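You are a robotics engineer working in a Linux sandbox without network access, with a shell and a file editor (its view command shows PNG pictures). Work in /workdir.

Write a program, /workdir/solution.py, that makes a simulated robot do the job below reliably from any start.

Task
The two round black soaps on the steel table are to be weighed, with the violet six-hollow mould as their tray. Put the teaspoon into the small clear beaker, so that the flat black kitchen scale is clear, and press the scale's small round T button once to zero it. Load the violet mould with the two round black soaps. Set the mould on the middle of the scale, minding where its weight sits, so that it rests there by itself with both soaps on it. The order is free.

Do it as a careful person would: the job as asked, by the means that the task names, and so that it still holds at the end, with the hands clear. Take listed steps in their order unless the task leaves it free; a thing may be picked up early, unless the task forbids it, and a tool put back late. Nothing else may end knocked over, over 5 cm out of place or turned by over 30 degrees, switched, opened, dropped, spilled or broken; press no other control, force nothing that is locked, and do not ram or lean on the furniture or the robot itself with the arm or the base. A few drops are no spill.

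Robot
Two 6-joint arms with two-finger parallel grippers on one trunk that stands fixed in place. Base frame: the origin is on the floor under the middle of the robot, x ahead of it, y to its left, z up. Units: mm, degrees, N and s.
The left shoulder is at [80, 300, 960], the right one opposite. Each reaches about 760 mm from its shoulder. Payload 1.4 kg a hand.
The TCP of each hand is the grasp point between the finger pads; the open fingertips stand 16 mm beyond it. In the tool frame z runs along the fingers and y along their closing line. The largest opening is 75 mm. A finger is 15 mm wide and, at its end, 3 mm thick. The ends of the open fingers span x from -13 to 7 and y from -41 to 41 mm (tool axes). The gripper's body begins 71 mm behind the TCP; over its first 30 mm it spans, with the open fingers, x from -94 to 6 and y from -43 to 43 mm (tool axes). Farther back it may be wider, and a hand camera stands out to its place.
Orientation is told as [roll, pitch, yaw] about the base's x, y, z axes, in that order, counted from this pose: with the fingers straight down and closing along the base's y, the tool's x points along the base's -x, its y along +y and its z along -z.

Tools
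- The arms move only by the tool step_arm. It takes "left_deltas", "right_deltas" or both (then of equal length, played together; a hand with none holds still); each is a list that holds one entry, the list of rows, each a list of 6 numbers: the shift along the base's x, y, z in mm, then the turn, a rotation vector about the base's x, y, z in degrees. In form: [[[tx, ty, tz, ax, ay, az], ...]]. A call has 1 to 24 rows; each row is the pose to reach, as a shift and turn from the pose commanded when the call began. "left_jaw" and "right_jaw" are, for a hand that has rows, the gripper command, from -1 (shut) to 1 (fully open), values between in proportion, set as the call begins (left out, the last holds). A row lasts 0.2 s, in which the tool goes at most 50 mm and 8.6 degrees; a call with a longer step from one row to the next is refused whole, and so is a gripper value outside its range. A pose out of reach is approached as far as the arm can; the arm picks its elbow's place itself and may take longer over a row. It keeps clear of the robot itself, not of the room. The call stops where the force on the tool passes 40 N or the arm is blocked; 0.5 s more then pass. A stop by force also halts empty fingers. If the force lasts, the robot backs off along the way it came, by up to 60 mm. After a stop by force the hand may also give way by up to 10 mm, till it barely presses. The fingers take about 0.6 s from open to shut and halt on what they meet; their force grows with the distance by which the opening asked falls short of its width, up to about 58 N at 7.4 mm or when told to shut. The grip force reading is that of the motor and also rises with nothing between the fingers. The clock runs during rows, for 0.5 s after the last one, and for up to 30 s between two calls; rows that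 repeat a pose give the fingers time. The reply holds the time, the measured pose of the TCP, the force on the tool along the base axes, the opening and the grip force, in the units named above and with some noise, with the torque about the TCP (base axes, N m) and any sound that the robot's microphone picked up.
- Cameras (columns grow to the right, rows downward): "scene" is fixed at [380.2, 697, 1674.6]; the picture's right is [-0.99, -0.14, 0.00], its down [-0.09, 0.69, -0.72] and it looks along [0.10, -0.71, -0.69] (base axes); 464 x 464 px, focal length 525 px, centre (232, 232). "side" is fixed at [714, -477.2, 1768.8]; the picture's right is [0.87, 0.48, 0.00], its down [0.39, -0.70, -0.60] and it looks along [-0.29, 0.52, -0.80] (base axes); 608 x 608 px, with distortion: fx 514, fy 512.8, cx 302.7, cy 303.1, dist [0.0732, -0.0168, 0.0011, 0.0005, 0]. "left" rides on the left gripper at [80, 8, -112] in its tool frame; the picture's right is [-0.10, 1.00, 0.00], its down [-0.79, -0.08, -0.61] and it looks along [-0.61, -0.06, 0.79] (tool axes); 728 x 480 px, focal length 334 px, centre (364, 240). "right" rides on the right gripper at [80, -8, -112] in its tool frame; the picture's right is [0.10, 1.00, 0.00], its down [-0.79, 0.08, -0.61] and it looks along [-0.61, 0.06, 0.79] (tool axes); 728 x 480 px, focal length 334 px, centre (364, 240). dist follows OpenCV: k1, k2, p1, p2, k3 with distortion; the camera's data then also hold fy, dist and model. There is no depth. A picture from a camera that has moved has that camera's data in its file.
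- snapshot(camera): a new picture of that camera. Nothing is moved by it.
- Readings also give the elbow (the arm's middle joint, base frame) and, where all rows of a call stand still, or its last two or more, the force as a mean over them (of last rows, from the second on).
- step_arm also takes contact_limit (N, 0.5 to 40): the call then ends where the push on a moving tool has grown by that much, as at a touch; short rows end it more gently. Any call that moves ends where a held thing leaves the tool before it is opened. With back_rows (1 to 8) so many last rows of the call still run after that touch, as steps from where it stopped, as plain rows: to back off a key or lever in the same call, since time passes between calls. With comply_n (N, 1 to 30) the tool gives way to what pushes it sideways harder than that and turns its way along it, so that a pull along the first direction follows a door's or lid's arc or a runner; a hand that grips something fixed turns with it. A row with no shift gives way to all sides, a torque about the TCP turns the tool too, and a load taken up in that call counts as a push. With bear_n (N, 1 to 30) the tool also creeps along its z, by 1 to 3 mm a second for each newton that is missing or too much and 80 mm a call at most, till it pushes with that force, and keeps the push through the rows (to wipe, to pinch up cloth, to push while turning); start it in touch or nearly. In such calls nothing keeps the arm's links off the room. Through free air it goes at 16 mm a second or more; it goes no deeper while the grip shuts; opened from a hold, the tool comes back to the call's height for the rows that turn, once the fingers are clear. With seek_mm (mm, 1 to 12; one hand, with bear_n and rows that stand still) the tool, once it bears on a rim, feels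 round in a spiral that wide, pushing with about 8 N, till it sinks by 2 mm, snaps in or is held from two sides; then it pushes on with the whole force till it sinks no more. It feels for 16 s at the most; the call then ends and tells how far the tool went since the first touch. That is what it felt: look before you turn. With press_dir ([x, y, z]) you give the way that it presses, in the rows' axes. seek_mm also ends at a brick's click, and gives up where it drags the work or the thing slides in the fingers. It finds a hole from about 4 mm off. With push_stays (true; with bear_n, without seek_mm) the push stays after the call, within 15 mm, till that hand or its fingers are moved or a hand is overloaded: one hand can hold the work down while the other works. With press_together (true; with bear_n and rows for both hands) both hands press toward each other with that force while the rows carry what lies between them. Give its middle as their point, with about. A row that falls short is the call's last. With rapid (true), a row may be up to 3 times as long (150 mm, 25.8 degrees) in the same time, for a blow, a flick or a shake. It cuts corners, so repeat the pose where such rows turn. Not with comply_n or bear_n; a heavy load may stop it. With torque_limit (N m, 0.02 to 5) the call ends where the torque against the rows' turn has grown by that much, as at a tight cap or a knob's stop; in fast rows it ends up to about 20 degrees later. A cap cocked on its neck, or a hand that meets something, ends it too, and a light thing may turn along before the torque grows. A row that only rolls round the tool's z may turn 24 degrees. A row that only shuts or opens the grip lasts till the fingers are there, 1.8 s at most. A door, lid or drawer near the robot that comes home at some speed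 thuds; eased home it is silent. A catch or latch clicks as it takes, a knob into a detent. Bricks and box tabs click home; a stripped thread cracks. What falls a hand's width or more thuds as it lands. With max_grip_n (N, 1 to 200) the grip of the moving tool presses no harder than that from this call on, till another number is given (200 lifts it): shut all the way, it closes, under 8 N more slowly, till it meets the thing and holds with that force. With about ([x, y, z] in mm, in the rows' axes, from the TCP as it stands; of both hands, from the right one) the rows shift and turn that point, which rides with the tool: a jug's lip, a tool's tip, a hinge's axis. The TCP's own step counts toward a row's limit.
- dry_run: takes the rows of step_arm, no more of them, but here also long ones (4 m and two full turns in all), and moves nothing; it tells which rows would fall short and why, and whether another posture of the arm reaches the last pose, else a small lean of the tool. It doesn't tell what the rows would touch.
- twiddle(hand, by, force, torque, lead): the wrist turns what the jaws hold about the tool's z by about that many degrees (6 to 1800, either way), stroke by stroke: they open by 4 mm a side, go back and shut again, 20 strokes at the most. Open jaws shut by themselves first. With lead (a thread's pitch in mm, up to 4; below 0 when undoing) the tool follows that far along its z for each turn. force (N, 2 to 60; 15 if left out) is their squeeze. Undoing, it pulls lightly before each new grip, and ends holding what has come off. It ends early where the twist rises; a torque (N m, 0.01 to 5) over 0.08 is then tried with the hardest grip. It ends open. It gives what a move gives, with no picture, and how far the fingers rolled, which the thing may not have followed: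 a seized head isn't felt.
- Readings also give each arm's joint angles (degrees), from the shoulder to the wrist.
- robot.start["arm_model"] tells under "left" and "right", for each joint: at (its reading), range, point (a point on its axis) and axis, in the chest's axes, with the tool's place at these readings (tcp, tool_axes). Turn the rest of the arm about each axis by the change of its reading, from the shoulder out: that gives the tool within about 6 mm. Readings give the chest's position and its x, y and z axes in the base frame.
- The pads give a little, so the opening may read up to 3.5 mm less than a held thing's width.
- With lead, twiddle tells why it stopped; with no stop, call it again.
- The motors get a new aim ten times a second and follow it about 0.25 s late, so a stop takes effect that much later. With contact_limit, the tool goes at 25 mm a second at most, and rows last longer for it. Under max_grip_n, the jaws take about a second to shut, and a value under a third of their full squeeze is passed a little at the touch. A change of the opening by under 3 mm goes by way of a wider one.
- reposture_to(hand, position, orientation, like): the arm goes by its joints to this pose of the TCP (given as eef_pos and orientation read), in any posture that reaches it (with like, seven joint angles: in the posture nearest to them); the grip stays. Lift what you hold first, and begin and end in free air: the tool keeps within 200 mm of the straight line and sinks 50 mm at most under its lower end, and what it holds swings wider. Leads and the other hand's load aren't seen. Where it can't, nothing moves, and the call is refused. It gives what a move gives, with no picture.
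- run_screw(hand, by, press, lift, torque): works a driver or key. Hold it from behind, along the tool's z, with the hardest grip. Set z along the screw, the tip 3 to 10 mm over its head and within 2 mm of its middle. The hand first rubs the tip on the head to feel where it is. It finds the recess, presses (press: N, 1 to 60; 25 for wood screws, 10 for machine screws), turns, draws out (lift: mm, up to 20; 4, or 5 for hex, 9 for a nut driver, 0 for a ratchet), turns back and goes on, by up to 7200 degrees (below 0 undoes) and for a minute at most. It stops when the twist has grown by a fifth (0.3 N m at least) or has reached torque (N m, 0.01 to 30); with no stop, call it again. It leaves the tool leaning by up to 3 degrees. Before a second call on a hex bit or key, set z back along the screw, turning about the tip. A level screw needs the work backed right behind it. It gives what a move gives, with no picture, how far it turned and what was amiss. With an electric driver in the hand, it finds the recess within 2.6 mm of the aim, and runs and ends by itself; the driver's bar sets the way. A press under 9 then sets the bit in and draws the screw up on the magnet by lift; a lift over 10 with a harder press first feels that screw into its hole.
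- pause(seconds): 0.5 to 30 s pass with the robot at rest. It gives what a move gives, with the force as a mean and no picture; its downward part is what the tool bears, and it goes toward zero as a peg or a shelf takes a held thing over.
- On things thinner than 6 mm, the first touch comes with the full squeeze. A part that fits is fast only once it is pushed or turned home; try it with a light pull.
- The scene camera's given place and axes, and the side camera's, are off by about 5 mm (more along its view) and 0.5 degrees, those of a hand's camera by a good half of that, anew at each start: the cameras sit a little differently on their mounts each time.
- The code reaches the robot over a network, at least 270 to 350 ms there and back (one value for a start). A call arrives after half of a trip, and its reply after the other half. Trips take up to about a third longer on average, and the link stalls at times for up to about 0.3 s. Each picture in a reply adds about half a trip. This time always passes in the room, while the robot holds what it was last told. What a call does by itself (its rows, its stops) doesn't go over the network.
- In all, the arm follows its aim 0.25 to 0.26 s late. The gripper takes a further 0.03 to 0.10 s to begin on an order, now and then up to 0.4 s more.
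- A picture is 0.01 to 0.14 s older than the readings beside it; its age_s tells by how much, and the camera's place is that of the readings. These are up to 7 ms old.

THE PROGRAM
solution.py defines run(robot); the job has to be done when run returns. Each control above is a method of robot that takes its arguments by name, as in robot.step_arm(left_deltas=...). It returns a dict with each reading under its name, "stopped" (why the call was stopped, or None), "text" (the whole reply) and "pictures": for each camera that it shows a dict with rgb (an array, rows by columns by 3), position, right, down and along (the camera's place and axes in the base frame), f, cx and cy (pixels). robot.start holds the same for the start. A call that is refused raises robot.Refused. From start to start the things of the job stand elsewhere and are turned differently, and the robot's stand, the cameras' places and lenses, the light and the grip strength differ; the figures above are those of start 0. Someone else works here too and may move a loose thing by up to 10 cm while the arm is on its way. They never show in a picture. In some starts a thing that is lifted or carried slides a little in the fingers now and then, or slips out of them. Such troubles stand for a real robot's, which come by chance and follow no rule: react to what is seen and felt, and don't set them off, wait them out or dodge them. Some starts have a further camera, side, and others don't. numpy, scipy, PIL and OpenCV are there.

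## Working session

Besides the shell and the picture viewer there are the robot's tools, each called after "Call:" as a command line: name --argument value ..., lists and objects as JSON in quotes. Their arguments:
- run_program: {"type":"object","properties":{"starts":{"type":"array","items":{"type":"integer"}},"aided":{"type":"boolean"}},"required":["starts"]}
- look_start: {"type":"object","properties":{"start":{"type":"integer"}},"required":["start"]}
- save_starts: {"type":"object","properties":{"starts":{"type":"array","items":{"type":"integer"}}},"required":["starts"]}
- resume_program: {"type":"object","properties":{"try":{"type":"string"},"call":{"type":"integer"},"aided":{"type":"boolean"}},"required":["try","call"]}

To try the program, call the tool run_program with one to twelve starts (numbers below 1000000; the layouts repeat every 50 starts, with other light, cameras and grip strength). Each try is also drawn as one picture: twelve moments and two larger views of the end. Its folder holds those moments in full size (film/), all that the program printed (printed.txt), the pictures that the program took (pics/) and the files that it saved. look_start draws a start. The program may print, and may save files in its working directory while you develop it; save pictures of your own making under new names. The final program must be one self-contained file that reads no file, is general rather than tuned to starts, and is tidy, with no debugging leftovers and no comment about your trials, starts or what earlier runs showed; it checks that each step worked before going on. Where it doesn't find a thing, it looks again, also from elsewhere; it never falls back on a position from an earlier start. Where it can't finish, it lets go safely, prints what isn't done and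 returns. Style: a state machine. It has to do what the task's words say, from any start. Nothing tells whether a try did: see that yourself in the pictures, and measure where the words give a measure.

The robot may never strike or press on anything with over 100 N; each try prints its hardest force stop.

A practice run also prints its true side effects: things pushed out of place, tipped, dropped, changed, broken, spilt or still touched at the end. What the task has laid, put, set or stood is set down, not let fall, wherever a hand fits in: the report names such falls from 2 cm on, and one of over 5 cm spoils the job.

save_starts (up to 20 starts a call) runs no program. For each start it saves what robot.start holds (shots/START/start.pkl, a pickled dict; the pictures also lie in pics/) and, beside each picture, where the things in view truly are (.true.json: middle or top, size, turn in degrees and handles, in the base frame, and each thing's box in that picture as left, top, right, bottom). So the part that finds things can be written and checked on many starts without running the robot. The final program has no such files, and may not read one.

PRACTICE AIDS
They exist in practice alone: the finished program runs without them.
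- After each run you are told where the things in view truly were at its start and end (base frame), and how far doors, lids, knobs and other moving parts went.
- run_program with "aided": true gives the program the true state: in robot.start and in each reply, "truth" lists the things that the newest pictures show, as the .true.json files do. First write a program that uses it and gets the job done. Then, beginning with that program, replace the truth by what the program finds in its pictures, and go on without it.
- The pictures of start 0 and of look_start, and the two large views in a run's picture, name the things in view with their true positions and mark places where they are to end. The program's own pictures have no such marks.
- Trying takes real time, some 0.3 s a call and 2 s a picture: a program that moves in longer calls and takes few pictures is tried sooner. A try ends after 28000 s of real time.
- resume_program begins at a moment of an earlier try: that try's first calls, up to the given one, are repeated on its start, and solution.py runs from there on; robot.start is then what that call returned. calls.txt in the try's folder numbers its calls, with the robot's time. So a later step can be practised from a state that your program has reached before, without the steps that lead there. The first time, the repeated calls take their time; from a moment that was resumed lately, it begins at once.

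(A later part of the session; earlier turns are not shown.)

View /workdir/dev/m.png

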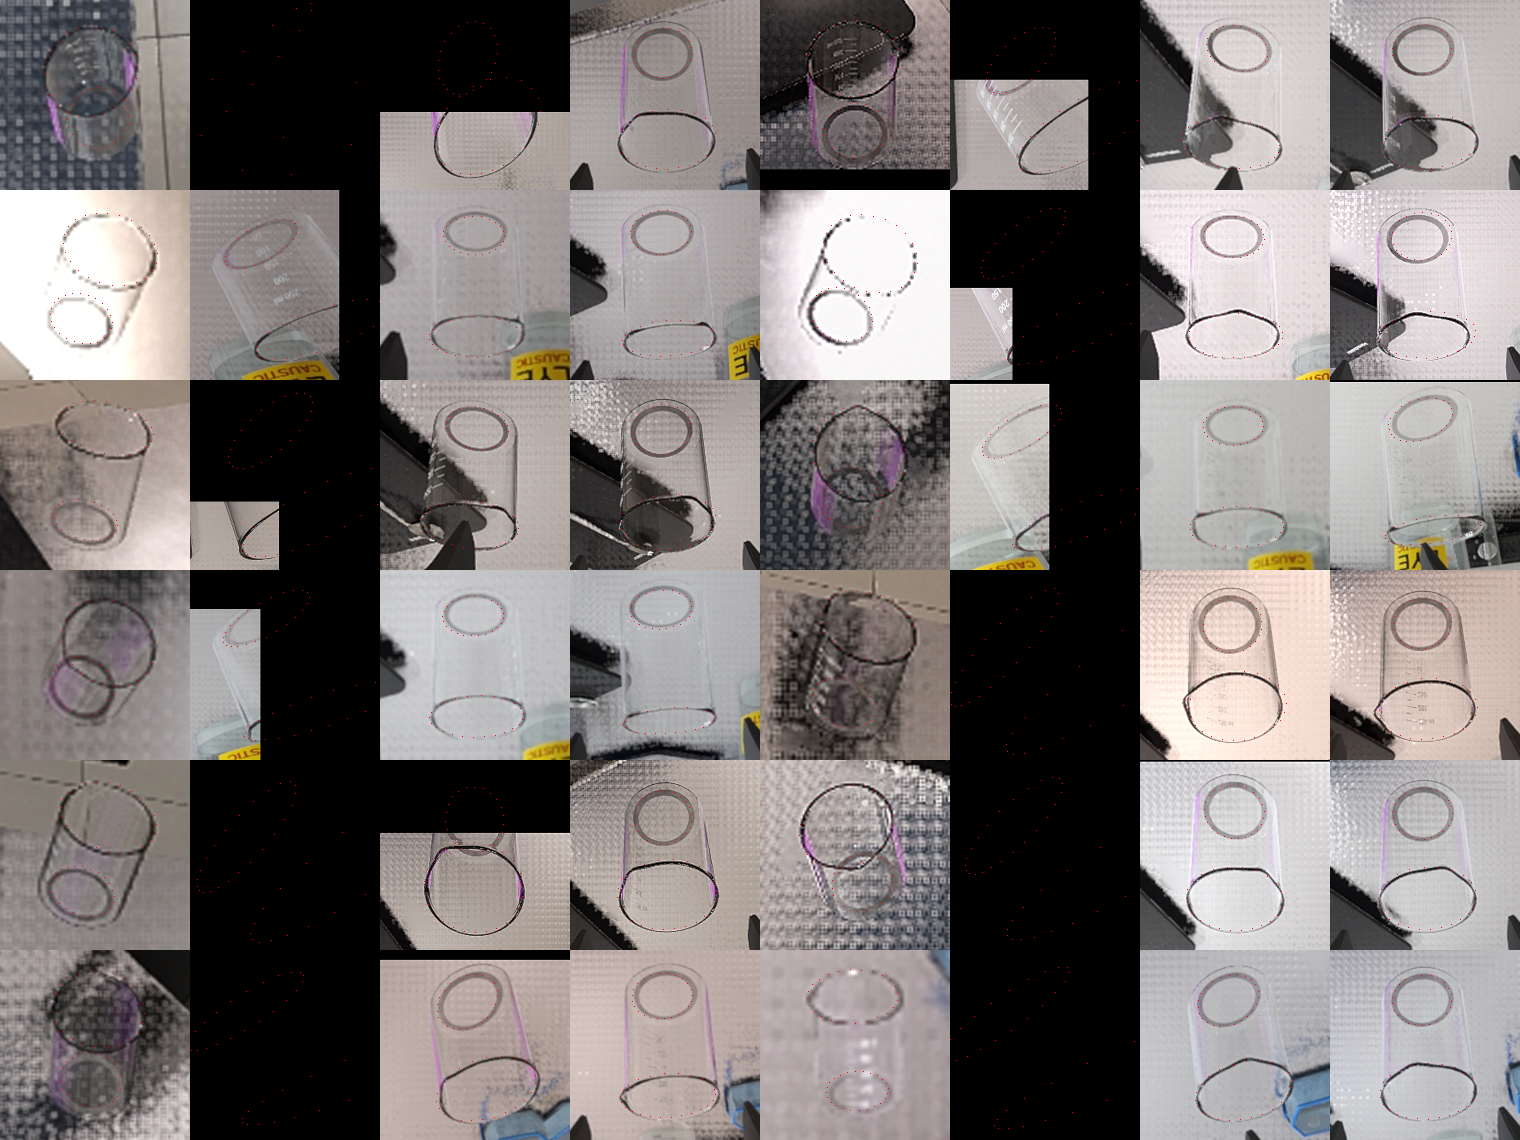

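View /workdir/dev/m2.png

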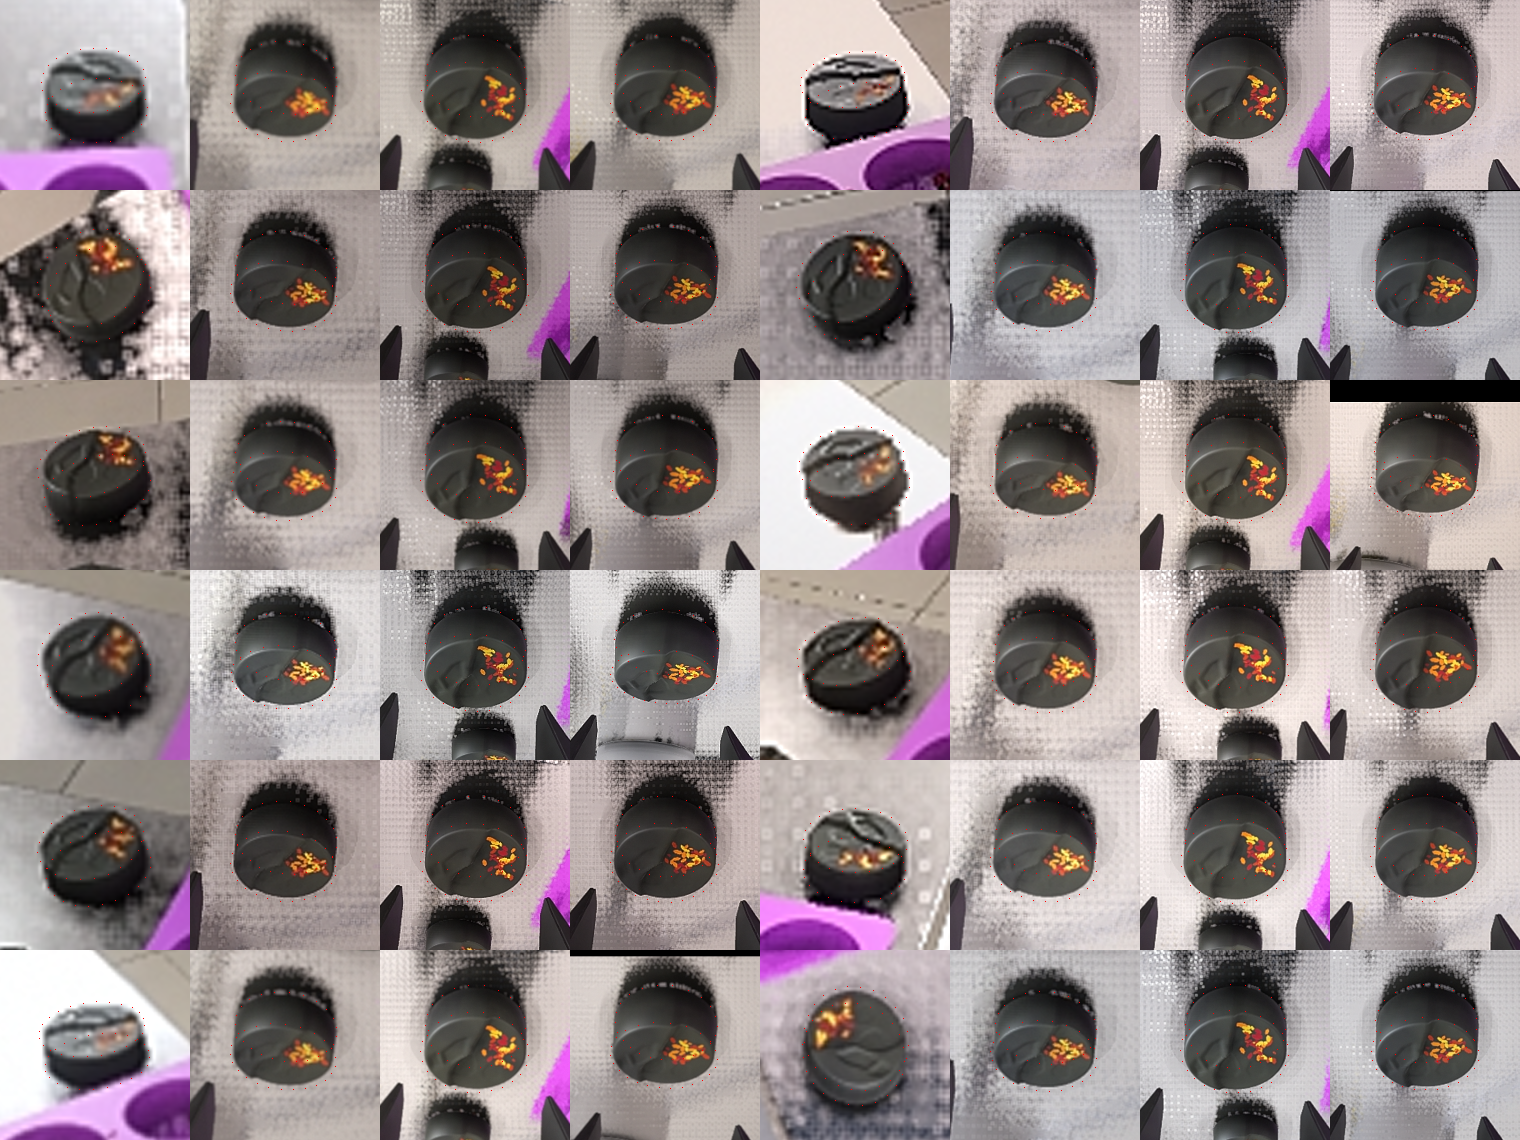

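```bash
cd /workdir; ls; ls dev src runs; wc -l src/* dev/*.py; cat src/a_core.py
```

```text
dev
pics
runs
shots
solution.py
src
start0
dev:
calib.pkl
cam.py
e1.py
e2.py
e3.py
e4.py
e5.py
exp_head.py
f1.py
f2.py
f3.py
f4.py
f5.py
fit0.py
kin.py
lib.py
lib0.py
m.png
m2.png
mk.sh
mont.py
summ.py
t.py
t2.py
t3.py
zoom.py

runs:
004_start0
005_start0
006_start0
006_start26
006_start33
006_start9
007_start0
008_start0
009_start0
010_start0
011_start12
012_start1
012_start11
012_start14
012_start18
012_start21
012_start23
012_start26
012_start29
012_start35
012_start4
012_start44
012_start8

src:
a_core.py
b_view.py
c_room.py
  299 src/a_core.py
  231 src/b_view.py
  103 src/c_room.py
   17 dev/cam.py
   14 dev/e1.py
   25 dev/e2.py
   29 dev/e3.py
   43 dev/e4.py
   26 dev/e5.py
   33 dev/exp_head.py
   20 dev/f1.py
   23 dev/f2.py
   30 dev/f3.py
   17 dev/f4.py
   10 dev/f5.py
   58 dev/fit0.py
   50 dev/kin.py
   40 dev/lib.py
   26 dev/lib0.py
   11 dev/mont.py
   11 dev/summ.py
   13 dev/t.py
   32 dev/t2.py
   46 dev/t3.py
   14 dev/zoom.py
 1221 total
"""Weigh two soaps in their mould: clear the scale, zero it, load the mould and set it on the pan.

Units are mm, degrees and N. Poses are 4 x 4 matrices in the base frame.
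"""
import cv2
import numpy as np
from scipy.ndimage import map_coordinates

HANDS = ("left", "right")
X, Y, Z = np.eye(3)


class Setback(Exception):
    """A step did not work out; its state may be tried again."""


# ---------------------------------------------------------------- geometry

def unit(v):
    return v / (np.linalg.norm(v, axis=-1, keepdims=True) + 1e-12)


def wrap(angle, period=360.0):
    return (angle + period / 2) % period - period / 2


def heading(v):
    return np.degrees(np.arctan2(v[..., 1], v[..., 0]))


def spin(axis, angle):
    """Rotations about the base axis 0, 1 or 2; the angle may be an array."""
    a = np.radians(np.asarray(angle, float))
    i, j = (axis + 1) % 3, (axis + 2) % 3
    R = np.zeros(a.shape + (3, 3))
    R[..., axis, axis] = 1
    R[..., i, i] = R[..., j, j] = np.cos(a)
    R[..., j, i] = np.sin(a)
    R[..., i, j] = -np.sin(a)
    return R


def turn(vector):
    return cv2.Rodrigues(np.radians(np.asarray(vector, float)))[0]


def turn_vector(R):
    w = np.array([R[2, 1] - R[1, 2], R[0, 2] - R[2, 0], R[1, 0] - R[0, 1]]) / 2
    return unit(w) * np.degrees(np.arctan2(np.linalg.norm(w), (np.trace(R) - 1) / 2))


def pose(p=(0, 0, 0), R=np.eye(3)):
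    p, R = np.asarray(p, float), np.asarray(R, float)
    T = np.zeros(np.broadcast_shapes(p.shape[:-1], R.shape[:-2]) + (4, 4))
    T[..., :3, :3], T[..., :3, 3], T[..., 3, 3] = R, p, 1
    return T


def inverse(T):
    return np.linalg.inv(T)


def apply(T, points):
    return np.asarray(points, float) @ np.swapaxes(T[..., :3, :3], -1, -2) + (
        T[..., None, :3, 3] if np.ndim(points) > 1 else T[..., :3, 3])


def shifted(T, shift):
    return pose(T[..., :3, 3] + shift, T[..., :3, :3])


def nudged(T, twist):
    """T shifted and turned (about its own origin) along the base axes."""
    return pose(T[..., :3, 3] + twist[:3], turn(twist[3:]) @ T[..., :3, :3])


def twist_between(A, B):
    return np.r_[B[:3, 3] - A[:3, 3], turn_vector(B[:3, :3] @ A[:3, :3].T)]


def hand_turn(azimuth, tilt, roll=0.0):
    """Fingers leaning by tilt from straight down toward azimuth, rolled about their length."""
    return spin(2, azimuth) @ spin(1, 180 - np.asarray(tilt, float)) @ spin(2, roll)


# ---------------------------------------------------------------- the arm's kinematics

class Chain:
    """Closed-form kinematics: base yaw, three pitch joints, side swing and roll."""

    def __init__(self, start, hand):
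        model = start["arm_model"][hand]
        used = [i for i, axis in enumerate(model["axis"]) if np.any(axis)]
        points = np.array(model["point"])[used] + start["chest position"]
        axes = unit(np.array(model["axis"])[used])
        tool = pose(np.add(model["tcp"], start["chest position"]), np.array(model["tool_axes"]).T)
        wrist = points[5] + axes[5] * ((points[4] - points[5]) @ axes[5])
        self.base = np.r_[points[0, :2], points[1, 2]]
        self.offset = np.linalg.norm(points[1, :2] - points[0, :2])
        self.links = np.linalg.norm(np.diff([points[1], points[2], points[3], wrist], axis=0), axis=1)
        self.wrist = apply(inverse(tool), wrist) * [1, 0, 1]
        q = self.joints(tool)
        self.limits = np.array(model["range"])[used] + (q - np.array(model["at"])[used])[:, None]
        spans = np.diff(self.limits[4:]) / 2
        self.limits[0], self.limits[2, 0], self.limits[4:] = (-120, 120), 4, np.hstack([-spans, spans])

    def skeleton(self, q):
        """Shoulder, elbow, wrist pitch joint and wrist centre."""
        pitch = np.radians(np.cumsum(q[..., 1:4], axis=-1))
        zero = np.zeros(q.shape[:-1] + (1,))
        out = self.offset + np.concatenate([zero, np.cumsum(self.links * np.sin(pitch), -1)], -1)
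        up = np.concatenate([zero, np.cumsum(self.links * np.cos(pitch), -1)], -1)
        yaw = np.radians(q[..., :1])
        return self.base + np.stack([out * np.cos(yaw), out * np.sin(yaw), up], -1)

    def tool(self, q):
        R = spin(2, q[..., 0]) @ spin(1, q[..., 1:4].sum(-1)) @ spin(0, q[..., 4]) @ spin(2, q[..., 5])
        return pose(self.skeleton(q)[..., 3, :] - R @ self.wrist, R)

    def joints(self, T):
        w = apply(T, self.wrist) - self.base
        yaw = heading(w)
        M = spin(2, -yaw) @ T[..., :3, :3]
        pitch = np.arctan2(M[..., 0, 2], M[..., 2, 2])
        pitch = np.where(pitch < -1, pitch + 2 * np.pi, pitch)
        a, b, c = self.links
        out = np.hypot(w[..., 0], w[..., 1]) - self.offset - c * np.sin(pitch)
        up = w[..., 2] - c * np.cos(pitch)
        bend = (out ** 2 + up ** 2 - a * a - b * b) / (2 * a * b)
        elbow = np.arccos(np.clip(bend, -1, 1))
        shoulder = np.arctan2(out, up) - np.arctan2(b * np.sin(elbow), a + b * np.cos(elbow))
        side = -np.arcsin(np.clip(M[..., 1, 2], -1, 1))
        roll = np.arctan2(M[..., 1, 0], M[..., 1, 1])
        elbow_or_gap = np.where(bend > 1, 1 - bend, elbow)
        return np.stack([yaw, *np.degrees([shoulder, elbow_or_gap, pitch - shoulder - elbow, side, roll])], -1)

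    def margin(self, q):
        """Degrees left to the nearest joint limit; a nearly straight elbow counts as near."""
        room = np.minimum(q - self.limits[:, 0], self.limits[:, 1] - q)
        return (room * [1, 1, 0.4, 1, 1, 1]).min(-1)


# ---------------------------------------------------------------- what is believed about the world

class Belief:
    """A Kalman filter over the errors of arms and cameras and the poses of the things."""

    def __init__(self):
        self.x, self.P, self.part = np.zeros(0), np.zeros((0, 0)), {}

    def set(self, name, mean, sigma):
        if name not in self.part:
            self.part[name] = np.arange(len(self.x), len(self.x) + len(sigma))
            self.x = np.pad(self.x, (0, len(sigma)))
            self.P = np.pad(self.P, (0, len(sigma)))
        i = self.part[name]
        self.x[i] = mean
        self.P[i, :] = self.P[:, i] = 0
        self.P[i, i] = np.square(sigma)

    def get(self, name, x=None):
        return (self.x if x is None else x)[self.part[name]]

    def fade(self, name, keep, sigma):
        i = self.part[name]
        self.x[i] *= keep
        self.P[i, :] *= keep
        self.P[:, i] *= keep
        self.P[i, i] += (1 - keep ** 2) * np.square(sigma)

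    def slope(self, function, names):
        """Jacobian of a pose-valued function of the state, as twists."""
        H, T = np.zeros((6, len(self.x))), function(self.x)
        for i in np.concatenate([self.part[name] for name in names]):
            x = self.x.copy()
            x[i] += 0.01
            H[:, i] = twist_between(T, function(x)) / 0.01
        return H

    def update(self, H, spread, twist, information):
        gain = self.P @ H.T @ inverse(spread)
        self.x = self.x + gain @ twist
        self.P = self.P - gain @ (spread - inverse(information + inverse(spread))) @ gain.T
        self.P = (self.P + self.P.T) / 2


class Arm:
    """One arm: where its hand truly is, and moves that make up for the friction of its joints."""

    FRICTION = np.array([0.18, 0.55, 0.42, 0.36, 0.28, 0.26])
    STIFFNESS = np.array([80.0, 80, 80, 10, 10, 10])
    MOST_TRIM = np.array([2.0, 2, 2, 4, 4, 4])
    PLAY = [0.6, 0.6, 0.6, 0.1, 0.1, 0.12]
    SAG = [0.7, 0.7, 1.6, 1.0]

    def __init__(self, robot, belief, hand):
        self.robot, self.belief, self.hand = robot, belief, hand
        self.chain = Chain(robot.start, hand)
        self.read(robot.start)
        self.aim, self.lag, self.trim = self.q, np.zeros(6), np.zeros(6)
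        self.load = (0.0, np.zeros(3))
        belief.set(hand + " joints", 0, [1.0, 1.0, 1.0, 2.0, 2.2, 2.8])
        belief.set(hand + " base", 0, [4, 4, 3, 0.3, 0.3, 0.1])
        belief.set(hand + " sag", self.SAG, [0.6, 1.0, 1.0, 1.0])
        belief.set(hand + " tool", 0, [1.5, 1.5, 1.5])
        belief.set(hand + " play", 0, self.PLAY)
        belief.set(hand + " mount", 0, [3, 3, 3, 0.25, 0.25, 0.25])
        self.errors = [hand + part for part in (" joints", " base", " sag", " tool", " play")]

    def read(self, reply):
        roll, pitch, yaw = reply[self.hand + "_orientation"]
        self.reading = pose(reply[self.hand + "_eef_pos"],
                            spin(2, yaw) @ spin(1, pitch) @ spin(0, roll) @ spin(1, 180))
        self.q = self.chain.joints(self.reading)
        self.width = reply[self.hand + "_gripper_width"]
        self.force = np.array(reply[self.hand + "_force"])

    def true_pose(self, q=None, x=None):
        q = self.q if q is None else q
        joints, base, sag, tool, play = (self.belief.get(name, x) for name in self.errors)
        arms = apply(self.chain.tool(q), [-43, 0, -110])[..., None, :] - self.chain.skeleton(q)
        plane = spin(2, q[..., 0])
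        swing_axis = (plane @ spin(1, q[..., 1:4].sum(-1)))[..., 0]
        bend = np.zeros(q.shape)
        bend[..., 1:4] = (arms[..., :3, :] * plane[..., None, :, 0]).sum(-1) / [1000, 1000, 200] * sag[:3]
        bend[..., 4] = (np.cross(arms[..., 3, :], -Z) * swing_axis).sum(-1) / 200 * sag[3]
        T = shifted(self.chain.tool(q + joints + bend), -self.chain.base)
        return nudged(pose(self.chain.base + base[:3], turn(base[3:])) @ T @ pose(tool), play)

    def joints_for(self, target, rounds=3):
        """The joint readings at which the hand truly is at the target."""
        q = self.chain.joints(target)
        for _ in range(rounds):
            q = self.chain.joints(target @ inverse(self.true_pose(q)) @ self.chain.tool(q))
        return q

    def margin(self, targets):
        return self.chain.margin(self.joints_for(targets, 1))

    def step(self, rows, **options):
        if "jaw" in options:
            options[self.hand + "_jaw"] = float(np.clip(options.pop("jaw") / 37.5 - 1, -1, 1))
        before = self.reading
        self.reply = self.robot.step_arm(**{self.hand + "_deltas": [np.round(rows, 3).tolist()]}, **options)
        self.read(self.reply)
        way = twist_between(before, self.reading)
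        keep = np.exp(-(np.linalg.norm(way[:3]) + 4 * np.linalg.norm(way[3:])) / 150)
        self.belief.fade(self.hand + " play", keep, self.PLAY)
        return self.reply["stopped"]

    def droop(self, q):
        """How far the load in the hand bends each joint."""
        weight, centre = self.load
        steps = np.vstack([np.zeros(6), np.eye(6) * 0.01])
        heights = apply(self.chain.tool(q + steps), centre)[:, 2]
        return weight * np.degrees(np.degrees((heights[1:] - heights[0]) / 10)) / self.STIFFNESS

    def follow(self, path, touching=False, **options):
        """Play joint readings, one a row. Tells why the arm was stopped, if it was.

        Each joint is sent ahead by its friction and its droop. In free air, what
        still remains is added to the trim and so made up for from then on."""
        for first in range(0, len(path), 23):
            last, lag, rows = self.q, self.lag, []
            begin = self.chain.tool(self.aim)
            for q in path[first:first + 23]:
                share = np.clip((q - last) / 0.08, -1, 1)
                lag = lag + np.abs(share) ** 2 * (np.sign(share) * self.FRICTION - lag)
                self.aim = q + lag + self.droop(q) + self.trim
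                rows.append(twist_between(begin, self.chain.tool(self.aim)))
                last = q
            stopped = self.step(rows + rows[-1:], **options)
            if stopped:
                self.aim, self.lag = self.q + self.droop(self.q) + self.trim, np.zeros(6)
                return stopped
            self.short = twist_between(self.reading, self.chain.tool(last))[:3]
            lag = last + lag - self.q
            self.lag = np.clip(lag, -self.FRICTION, self.FRICTION)
            if not touching:
                self.trim = np.clip(self.trim + lag - self.lag, -self.MOST_TRIM, self.MOST_TRIM)
        return None

    def line_to(self, target, speed):
        """Joint readings along the straight way to a true pose, at so many mm a row."""
        begin, end = self.reading, self.chain.tool(self.joints_for(target))
        way = twist_between(begin, end)
        count = int(max(np.linalg.norm(way[:3]), 5.5 * np.linalg.norm(way[3:])) / speed) + 1
        return self.chain.joints(np.array([nudged(begin, way * k / count) for k in range(1, count + 1)]))

    def settle(self, target, speed=20.0, within=0.7, tries=4):
        for _ in range(tries):
            self.follow(self.line_to(target, speed))
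            miss = twist_between(self.true_pose(), target)
            if np.linalg.norm(miss[:3]) < within and np.linalg.norm(miss[3:]) < 1.0:
                break
        return miss[:3]

    def set_jaw(self, width, **options):
        self.step([np.zeros(6)] * 5, jaw=width, **options)
```

```bash
cd /workdir; cat src/b_view.py src/c_room.py
```

```text
# ---------------------------------------------------------------- pictures

FINGER_OUTER = np.array([[7.1, 19.6, -44.5], [7.1, 13.3, -29.5], [7.1, 6.9, -14.5], [7.1, 5.0, -4.5],
                         [7.1, 3.3, 5.5], [7.1, 2.0, 12.5]])
FINGER_INNER = np.array([[-32.0, 0, -21.5], [-24.4, 0, -9.5], [-18.1, 0, 0.5], [-11.0, 0, 8.5], [-6.5, 0, 13.5]])
FINGER_REST = np.array([[7.1, 0, 16], [-6, 0, 16], [7.1, 0, -60], [7.1, 27, -58], [-60, 0, -40]])


def finger_points(points, width, side):
    return (points + [0, width / 2, 0]) * [1, side, 1]


class Edges:
    """Points on a thing's edges. Across each, a feature of the picture falls along the normal
    (a step) or peaks (a ridge)."""

    def __init__(self, points, tangents, normals, feature, ridge=False, weight=1.0):
        self.points, self.tangents, self.normals = points, unit(tangents), normals
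        self.feature, self.ridge, self.weight = feature, ridge, weight

    @classmethod
    def chain(cls, corners, normal, feature, step=4.0, **options):
        """Along a polyline; without a normal, the feature falls to the right of a level line."""
        corners = np.asarray(corners, float)
        along = np.r_[0, np.cumsum(np.linalg.norm(np.diff(corners, axis=0), axis=1))]
        count = max(int(along[-1] / step), 2)
        at = (np.arange(count) + 0.5) * along[-1] / count
        place = lambda s: np.stack([np.interp(s, along, corners[:, k]) for k in range(3)], 1)
        tangents = unit(place(at + step / 4) - place(at - step / 4))
        normals = np.cross(tangents, Z) if normal is None else np.tile(normal, (count, 1))
        return cls(place(at), tangents, normals, feature, **options)

    def only(self, chosen):
        return Edges(self.points[chosen], self.tangents[chosen], self.normals[chosen],
                     self.feature, self.ridge, self.weight)


def ring(centre, radius, first=0.0, last=360.0):
    a = np.radians(np.linspace(first, last, 97))
    return np.asarray(centre, float) + radius * np.stack([np.cos(a), np.sin(a), 0 * a], 1)


def rounded_box(centre, half_x, half_y, radius):
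    corners = [ring(np.add(centre, [sx * (half_x - radius), sy * (half_y - radius), 0]), radius, 90 * k, 90 * k + 90)
               for k, (sx, sy) in enumerate(((1, 1), (-1, 1), (-1, -1), (1, -1)))]
    return np.vstack(corners + [corners[0][:1]])


class View:
    """A picture with its camera, whose true pose is a function of the belief."""

    def __init__(self, name, picture, belief, arm=None):
        self.name, self.belief, self.arm = name, belief, arm
        self.rgb = np.asarray(picture["rgb"])[..., :3].astype(np.float32)
        left, _, right = np.linalg.svd(np.array([picture[k] for k in ("right", "down", "along")], float).T)
        self.given = pose(picture["position"], left @ right)
        self.focal = np.array([picture["f"], picture.get("fy", picture["f"])], float)
        self.centre = np.array([picture["cx"], picture["cy"]], float) - 0.5
        self.distortion = picture.get("dist")
        self.features = {}
        self.free = np.ones(self.rgb.shape[:2], np.uint8)
        if arm is None:
            self.errors = [name]
            if name not in belief.part:
                belief.set(name, 0, [5, 5, 10, 0.5, 0.5, 0.5])
        else:
            if not hasattr(arm, "mount"):
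                arm.mount = inverse(arm.reading) @ self.given
            self.q = arm.chain.joints(self.given @ inverse(arm.mount))
            self.width = arm.width
            self.errors = arm.errors + [name + " mount"]

    def on_hand(self, x=None):
        return nudged(self.arm.mount, self.belief.get(self.name + " mount", x))

    def camera(self, x=None):
        if self.arm is None:
            return self.given @ nudged(np.eye(4), self.belief.get(self.name, x))
        return self.arm.true_pose(self.q, x) @ self.on_hand(x)

    def project(self, points, camera=None):
        camera = self.camera() if camera is None else camera
        d = (points - camera[:3, 3]) @ camera[:3, :3]
        uv = np.where(d[..., 2:] > 5, d[..., :2] / np.maximum(d[..., 2:], 5), 9.0)
        if self.distortion is not None:
            k1, k2, p1, p2, k3 = self.distortion
            u, v = uv[..., 0], uv[..., 1]
            r = np.minimum(u * u + v * v, 1.5)
            gain = 1 + r * (k1 + r * (k2 + r * k3))
            uv = np.stack([u * gain + 2 * p1 * u * v + p2 * (r + 2 * u * u),
                           v * gain + 2 * p2 * u * v + p1 * (r + 2 * v * v)], -1)
        return uv * self.focal + self.centre

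    def hide(self, pixels, border=5):
        hull = cv2.convexHull(np.clip(pixels, -3000, 3000).astype(np.int32))
        cv2.fillConvexPoly(self.free, hull, 0)
        cv2.polylines(self.free, [hull], True, 0, 2 * border)

    def hide_fingers(self):
        for side in (-1, 1):
            points = finger_points(np.vstack([FINGER_OUTER, FINGER_INNER, FINGER_REST]), self.width, side)
            self.hide(self.project(points, self.on_hand()))
        rail = np.array([[x, y, -45] for x in (-92, -120) for y in (-80, 80)] + [[7, -75, -60], [7, 75, -60]])
        self.free[int(self.project(rail, self.on_hand())[:, 1].min()):] = 0

    def sees(self, pixels):
        return self.sample(self.free, pixels, 0) > 0.99

    @staticmethod
    def sample(image, pixels, outside=np.nan):
        return map_coordinates(image, [pixels[..., 1], pixels[..., 0]], np.float32, 1, cval=outside)

    def feature(self, name):
        """A number for each pixel, scaled so that a clear edge steps by about 1. 'dark' is 'light' negated."""
        if name not in self.features:
            r, g, b = cv2.split(cv2.GaussianBlur(self.rgb, (0, 0), 0.8))
            self.features[name] = {
                "violet": lambda: (np.minimum(r, b) - 0.7 * g) / 40,
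                "light": lambda: np.log((r + g + b) / 3 + 25),
                "dark": lambda: -np.log((r + g + b) / 3 + 25),
                "green": lambda: (g - (r + b) / 2) / 16,
            }[name]()
        return self.features[name]

    def across(self, edges, camera):
        """Where the edge points show, and the edges' normals there."""
        at = self.project(edges.points, camera)
        tangent = unit(self.project(edges.points + 0.3 * edges.tangents, camera) - at)
        normal = tangent[:, ::-1] * [1, -1]
        outward = self.project(edges.points + 0.3 * edges.normals, camera) - at
        return at, normal * np.where((outward * normal).sum(1) < 0, -1, 1)[:, None]

    def measure(self, edges, camera, reach):
        """For each edge point: its slope over the camera's twist, the offset to the picture's edge, its strength."""
        at, normal = self.across(edges, camera)
        s = np.arange(-reach - 3, reach + 3.01, 0.5)
        pixels = at[:, None] + s[:, None] * normal[:, None]
        profile = np.where(self.sees(pixels), self.sample(self.feature(edges.feature), pixels), np.nan)
        if edges.ridge:
            response = profile[:, 6:-6] - np.maximum(profile[:, :-12], profile[:, 12:])
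        else:
            response = profile[:, 4:-8] - profile[:, 8:-4]
        s = s[6:-6]
        visible = np.isfinite(response[:, len(s) // 2])
        response = np.nan_to_num(response)
        k = np.clip((np.sqrt(np.maximum(response, 0)) * np.exp(-0.4 * (s / reach) ** 2)).argmax(1), 1, len(s) - 2)
        a, b, c = (response[np.arange(len(k)), k + j] for j in (-1, 0, 1))
        offset = s[k] + 0.5 * np.clip(0.5 * (a - c) / np.minimum(a - 2 * b + c, -1e-6), -1, 1)
        ray = edges.points - camera[:3, 3]
        d = ray @ camera[:3, :3]
        depth = np.maximum(d[:, 2:], 5)
        pull = normal * self.focal / depth
        pull = np.c_[pull, -(pull * d[:, :2] / depth).sum(1)] @ camera[:3, :3].T
        return -np.c_[pull, np.radians(np.cross(ray, pull))], offset, np.where(visible, b, np.nan)

    def shift_to_match(self, outline, camera, reach=72):
        """Coarse search for a camera that is off by some degrees. Gives the twist to try first."""
        best, fields = (-np.inf, None), {}
        for name in {edges.feature for edges in outline}:
            smooth = cv2.GaussianBlur(self.feature(name), (0, 0), 3)
            slopes = np.stack([cv2.Sobel(smooth, cv2.CV_32F, 1, 0), cv2.Sobel(smooth, cv2.CV_32F, 0, 1)]) / 8
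            slopes *= self.free / (np.hypot(*slopes) + 0.04)
            fields[name] = np.pad(slopes, ((0, 0), (reach, reach), (reach, reach)))
        for roll in (-6, -3, 0, 3, 6):
            for ahead in (-12, 0, 12):
                twist = np.r_[camera[:3, 2] * ahead, camera[:3, 2] * roll]
                score, spots = np.zeros((reach + 1, reach + 1), np.float32), []
                for edges in outline:
                    at, normal = self.across(edges, nudged(camera, twist))
                    inside = ((at > 0) & (at < np.array(self.free.shape[::-1]) - 1)).all(1)
                    spots.append(at[inside])
                    for (u, v), n in zip(at[inside].astype(int), normal[inside] * edges.weight):
                        patch = fields[edges.feature][:, v:v + 2 * reach + 1:2, u:u + 2 * reach + 1:2]
                        score -= n[0] * patch[0] + n[1] * patch[1]
                if score.max() > best[0] and score.max() > 0:
                    shift = 2.0 * np.array(np.unravel_index(score.argmax(), score.shape))[::-1] - reach
                    was = np.vstack(spots).mean(0)
                    rays = unit(np.c_[(np.array([was + shift, was]) - self.centre) / self.focal, [1, 1]])
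                    best = score.max(), twist + np.r_[0, 0, 0, camera[:3, :3] @ np.degrees(np.cross(*rays))]
        return best[1]

    def fit(self, outline, relative, names, coarse=False, reach=None, needed=0.6, fewest=25):
        """Match an outline to the picture and, if enough of it is there, let the belief learn from it.

        relative(x) is the camera's pose in the outline's frame. Gives the share of edge points found."""
        camera = relative(self.belief.x)
        H = self.belief.slope(relative, names)
        spread = H @ self.belief.P @ H.T + np.diag(np.square([0.25, 0.25, 0.25, 0.04, 0.04, 0.04]))
        twist = self.shift_to_match(outline, camera) if coarse else np.zeros(6)
        if twist is None:
            return 0.0
        reach = reach or (16 if self.arm else 7)
        for width in np.geomspace(reach, 2, 8).round():
            parts = [self.measure(edges, nudged(camera, twist), width) for edges in outline]
            J, offset, strength = (np.concatenate(column) for column in zip(*parts))
            seen = np.isfinite(strength)
            trust = np.clip(np.nan_to_num(strength) / 0.1 - 0.4, 0, 1)
            trust *= np.concatenate([np.full(len(e.points), e.weight) for e in outline])
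            weights = trust
            for _ in range(5):
                information = (J.T * weights) @ J / max(width / 2, 1.2) ** 2
                pull = (J.T * weights) @ offset / max(width / 2, 1.2) ** 2
                change = np.linalg.solve(information + inverse(spread), pull - inverse(spread) @ twist)
                miss = offset - J @ change
                weights = trust / (1 + (miss / max(width / 3, 0.8)) ** 2) ** 2
            twist = twist_between(camera, nudged(nudged(camera, twist), change))
        found = (np.abs(miss) < 1.3) & (np.nan_to_num(strength) > 0.07)
        share = found.sum() / max(seen.sum(), 1) if found.sum() >= fewest else 0.0
        self.surprise = float(twist @ inverse(spread) @ twist)
        self.last = (outline, nudged(camera, twist), found, seen, miss)
        if share >= needed and self.surprise < 60:
            self.belief.update(H, spread, twist, information)
            return share
        return 0.0

    def fit_fingers(self):
        outline = [Edges.chain(finger_points(points, self.width, side), np.array([0, side * way, 0]), "dark", 2.0)
                   for side in (-1, 1) for points, way in ((FINGER_OUTER, 1), (FINGER_INNER, -1))]
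        return self.fit(outline, self.on_hand, [self.name + " mount"], reach=25)

    def fit_thing(self, name, outline, **options):
        return self.fit(outline, lambda x: inverse(place_of(self.belief, name, x)) @ self.camera(x),
                        self.errors + [name, "table"], **options)


def place_of(belief, name, x=None):
    """A thing's frame: its origin is under its middle, on what it stands on."""
    px, py, height, yaw = belief.get(name, x)
    return pose([px, py, belief.get("table", x)[0] + height], spin(2, yaw))


# ---------------------------------------------------------------- keeping clear

#         half length, half width, corner radius, height
SIZES = {"scale": (110, 85, 20, 18), "mould": (86, 125.5, 12, 30), "beaker": (37, 37, 37, 95),
         "soap": (32.5, 32.5, 32.5, 24), "spoon": (70, 14, 14, 14), "button": (8, 8, 8, 21),
         "filled beaker": (58, 58, 58, 135)}


def gap_to(size, points):
    """Signed distance from points, in a thing's frame, to the upright prism that holds the thing."""
    half_x, half_y, radius, height = size
    dx, dy = np.abs(points[..., 0]) - half_x + radius, np.abs(points[..., 1]) - half_y + radius
    aside = np.hypot(np.maximum(dx, 0), np.maximum(dy, 0)) + np.minimum(np.maximum(dx, dy), 0) - radius
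    above = points[..., 2] - height
    return np.hypot(np.maximum(aside, 0), np.maximum(above, 0)) + np.minimum(np.maximum(aside, above), 0)


def beads(first, last, count):
    """A row of balls, each given as x, y, z, radius."""
    return np.linspace(first, last, count)


def fingertip_balls(width):
    return np.array([[x, side * (width / 2 + 1.5), z, 1.5] for side in (-1, 1)
                     for x, z in ((5.5, 14.5), (-5, 14.5), (5.5, 2), (-15, 2))])


def hand_balls(width):
    """The hand behind its fingertips, with its camera and wrist."""
    half = width / 2
    side = np.vstack([beads([4, half + 3, -10, 3], [-2, half + 13, -52, 10], 4),
                      beads([-21, half + 3, -10, 3], [-30, half + 5, -22, 4], 2),
                      beads([-45, half + 6, -34, 6], [-84, half + 8, -56, 10], 3),
                      beads([-14, 28, -78, 22], [-74, 28, -78, 22], 3)])
    return np.vstack([side, side * [1, -1, 1, 1], beads([-44, 0, -115, 45], [-44, 0, -175, 48], 2),
                      beads([25, 0, -102, 9], [62, 0, -112, 9], 3), beads([88, -6, -118, 15], [88, 6, -118, 15], 2)])


class Room:
    """The table and the things on it, each a (frame, size)."""

    def __init__(self, table, solids):
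        self.table, self.solids = table, [(inverse(frame), size) for frame, size in solids]

    def gap(self, T, balls, table=True):
        """Least distance to anything from balls that ride on the poses T."""
        points = apply(T, balls[:, :3])
        least = points[..., 2] - self.table if table else np.full(points.shape[:-1], 999.0)
        for into, size in self.solids:
            least = np.minimum(least, gap_to(size, points @ into[:3, :3].T + into[:3, 3]))
        return (least - balls[:, 3]).min(-1)


def combinations(*choices):
    return [column.ravel() for column in np.meshgrid(*choices, indexing="ij")]


def whole_hand(width):
    return np.vstack([fingertip_balls(width), hand_balls(width)])


def joint_line(arm, first, last, speed):
    """Joint readings after first up to last, at about so many mm a row."""
    poses = arm.chain.tool(np.linspace(first, last, 9))
    ways = np.array([twist_between(a, b) for a, b in zip(poses, poses[1:])])
    longest = max(np.linalg.norm(ways[:, :3], axis=1).max(), 5.5 * np.linalg.norm(ways[:, 3:], axis=1).max())
    return np.linspace(first, last, int(8 * longest / speed) + 2)[1:]


def route(arm, goal, room, balls, speed):
    """The shortest way to a true pose that keeps well clear, and the gap that it keeps."""
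    low, high = arm.chain.limits.T + np.array([[3], [-3]])
    end = np.clip(arm.joints_for(goal), low - 2, high + 2)

    def raised(q, by):
        T = arm.chain.tool(q)
        inward = unit((arm.chain.base - T[:3, 3]) * [1, 1, 0])
        return np.clip(arm.chain.joints(shifted(T, by * Z + max(by - 50, 0) * 0.7 * inward)), low, high)

    best = (-np.inf,)
    for first, second in zip(*combinations([0, 50, 110, 180], [0, 50, 110, 180])):
        stops = [arm.q] + [raised(q, by) for q, by in ((arm.q, first), (end, second)) if by] + [end]
        path = np.vstack([joint_line(arm, a, b, speed) for a, b in zip(stops, stops[1:])])
        gaps = room.gap(arm.true_pose(np.vstack([arm.q, path])), balls)
        steps = np.arange(len(gaps))
        wanted = np.minimum(28, np.minimum(gaps[0] + 8 * steps, gaps[-1] + 8 * steps[::-1]))
        merit = (gaps - wanted).min() - 0.15 * len(path)
        if merit > best[0]:
            best = merit, path, gaps[1:].min()
    return best[1:]


def viewpoint(arm, point, room, balls, swing=0.0, distance=260.0):
    """A hand pose whose camera has the point in the clear part of its picture, from about swing to the side."""
    turned, tilt, away = combinations(np.arange(-60, 61, 15), np.arange(0, 46, 5), distance + np.arange(-40, 161, 40))
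    R = hand_turn(heading(point - arm.chain.base) + turned, tilt)
    in_hand = np.array([80, 0, -112]) + away[:, None] * unit(np.array([-0.35, 0, 1]))
    T = pose(point - (R @ in_hand[..., None])[..., 0], R)
    cost = np.abs(turned - swing) * 0.6 + np.abs(tilt - 12) + np.abs(away - distance) * 0.15
    cost += 50 * np.maximum(5 - arm.margin(T), 0) + 10 * np.maximum(35 - room.gap(T, balls), 0)
    return T[cost.argmin()]
```

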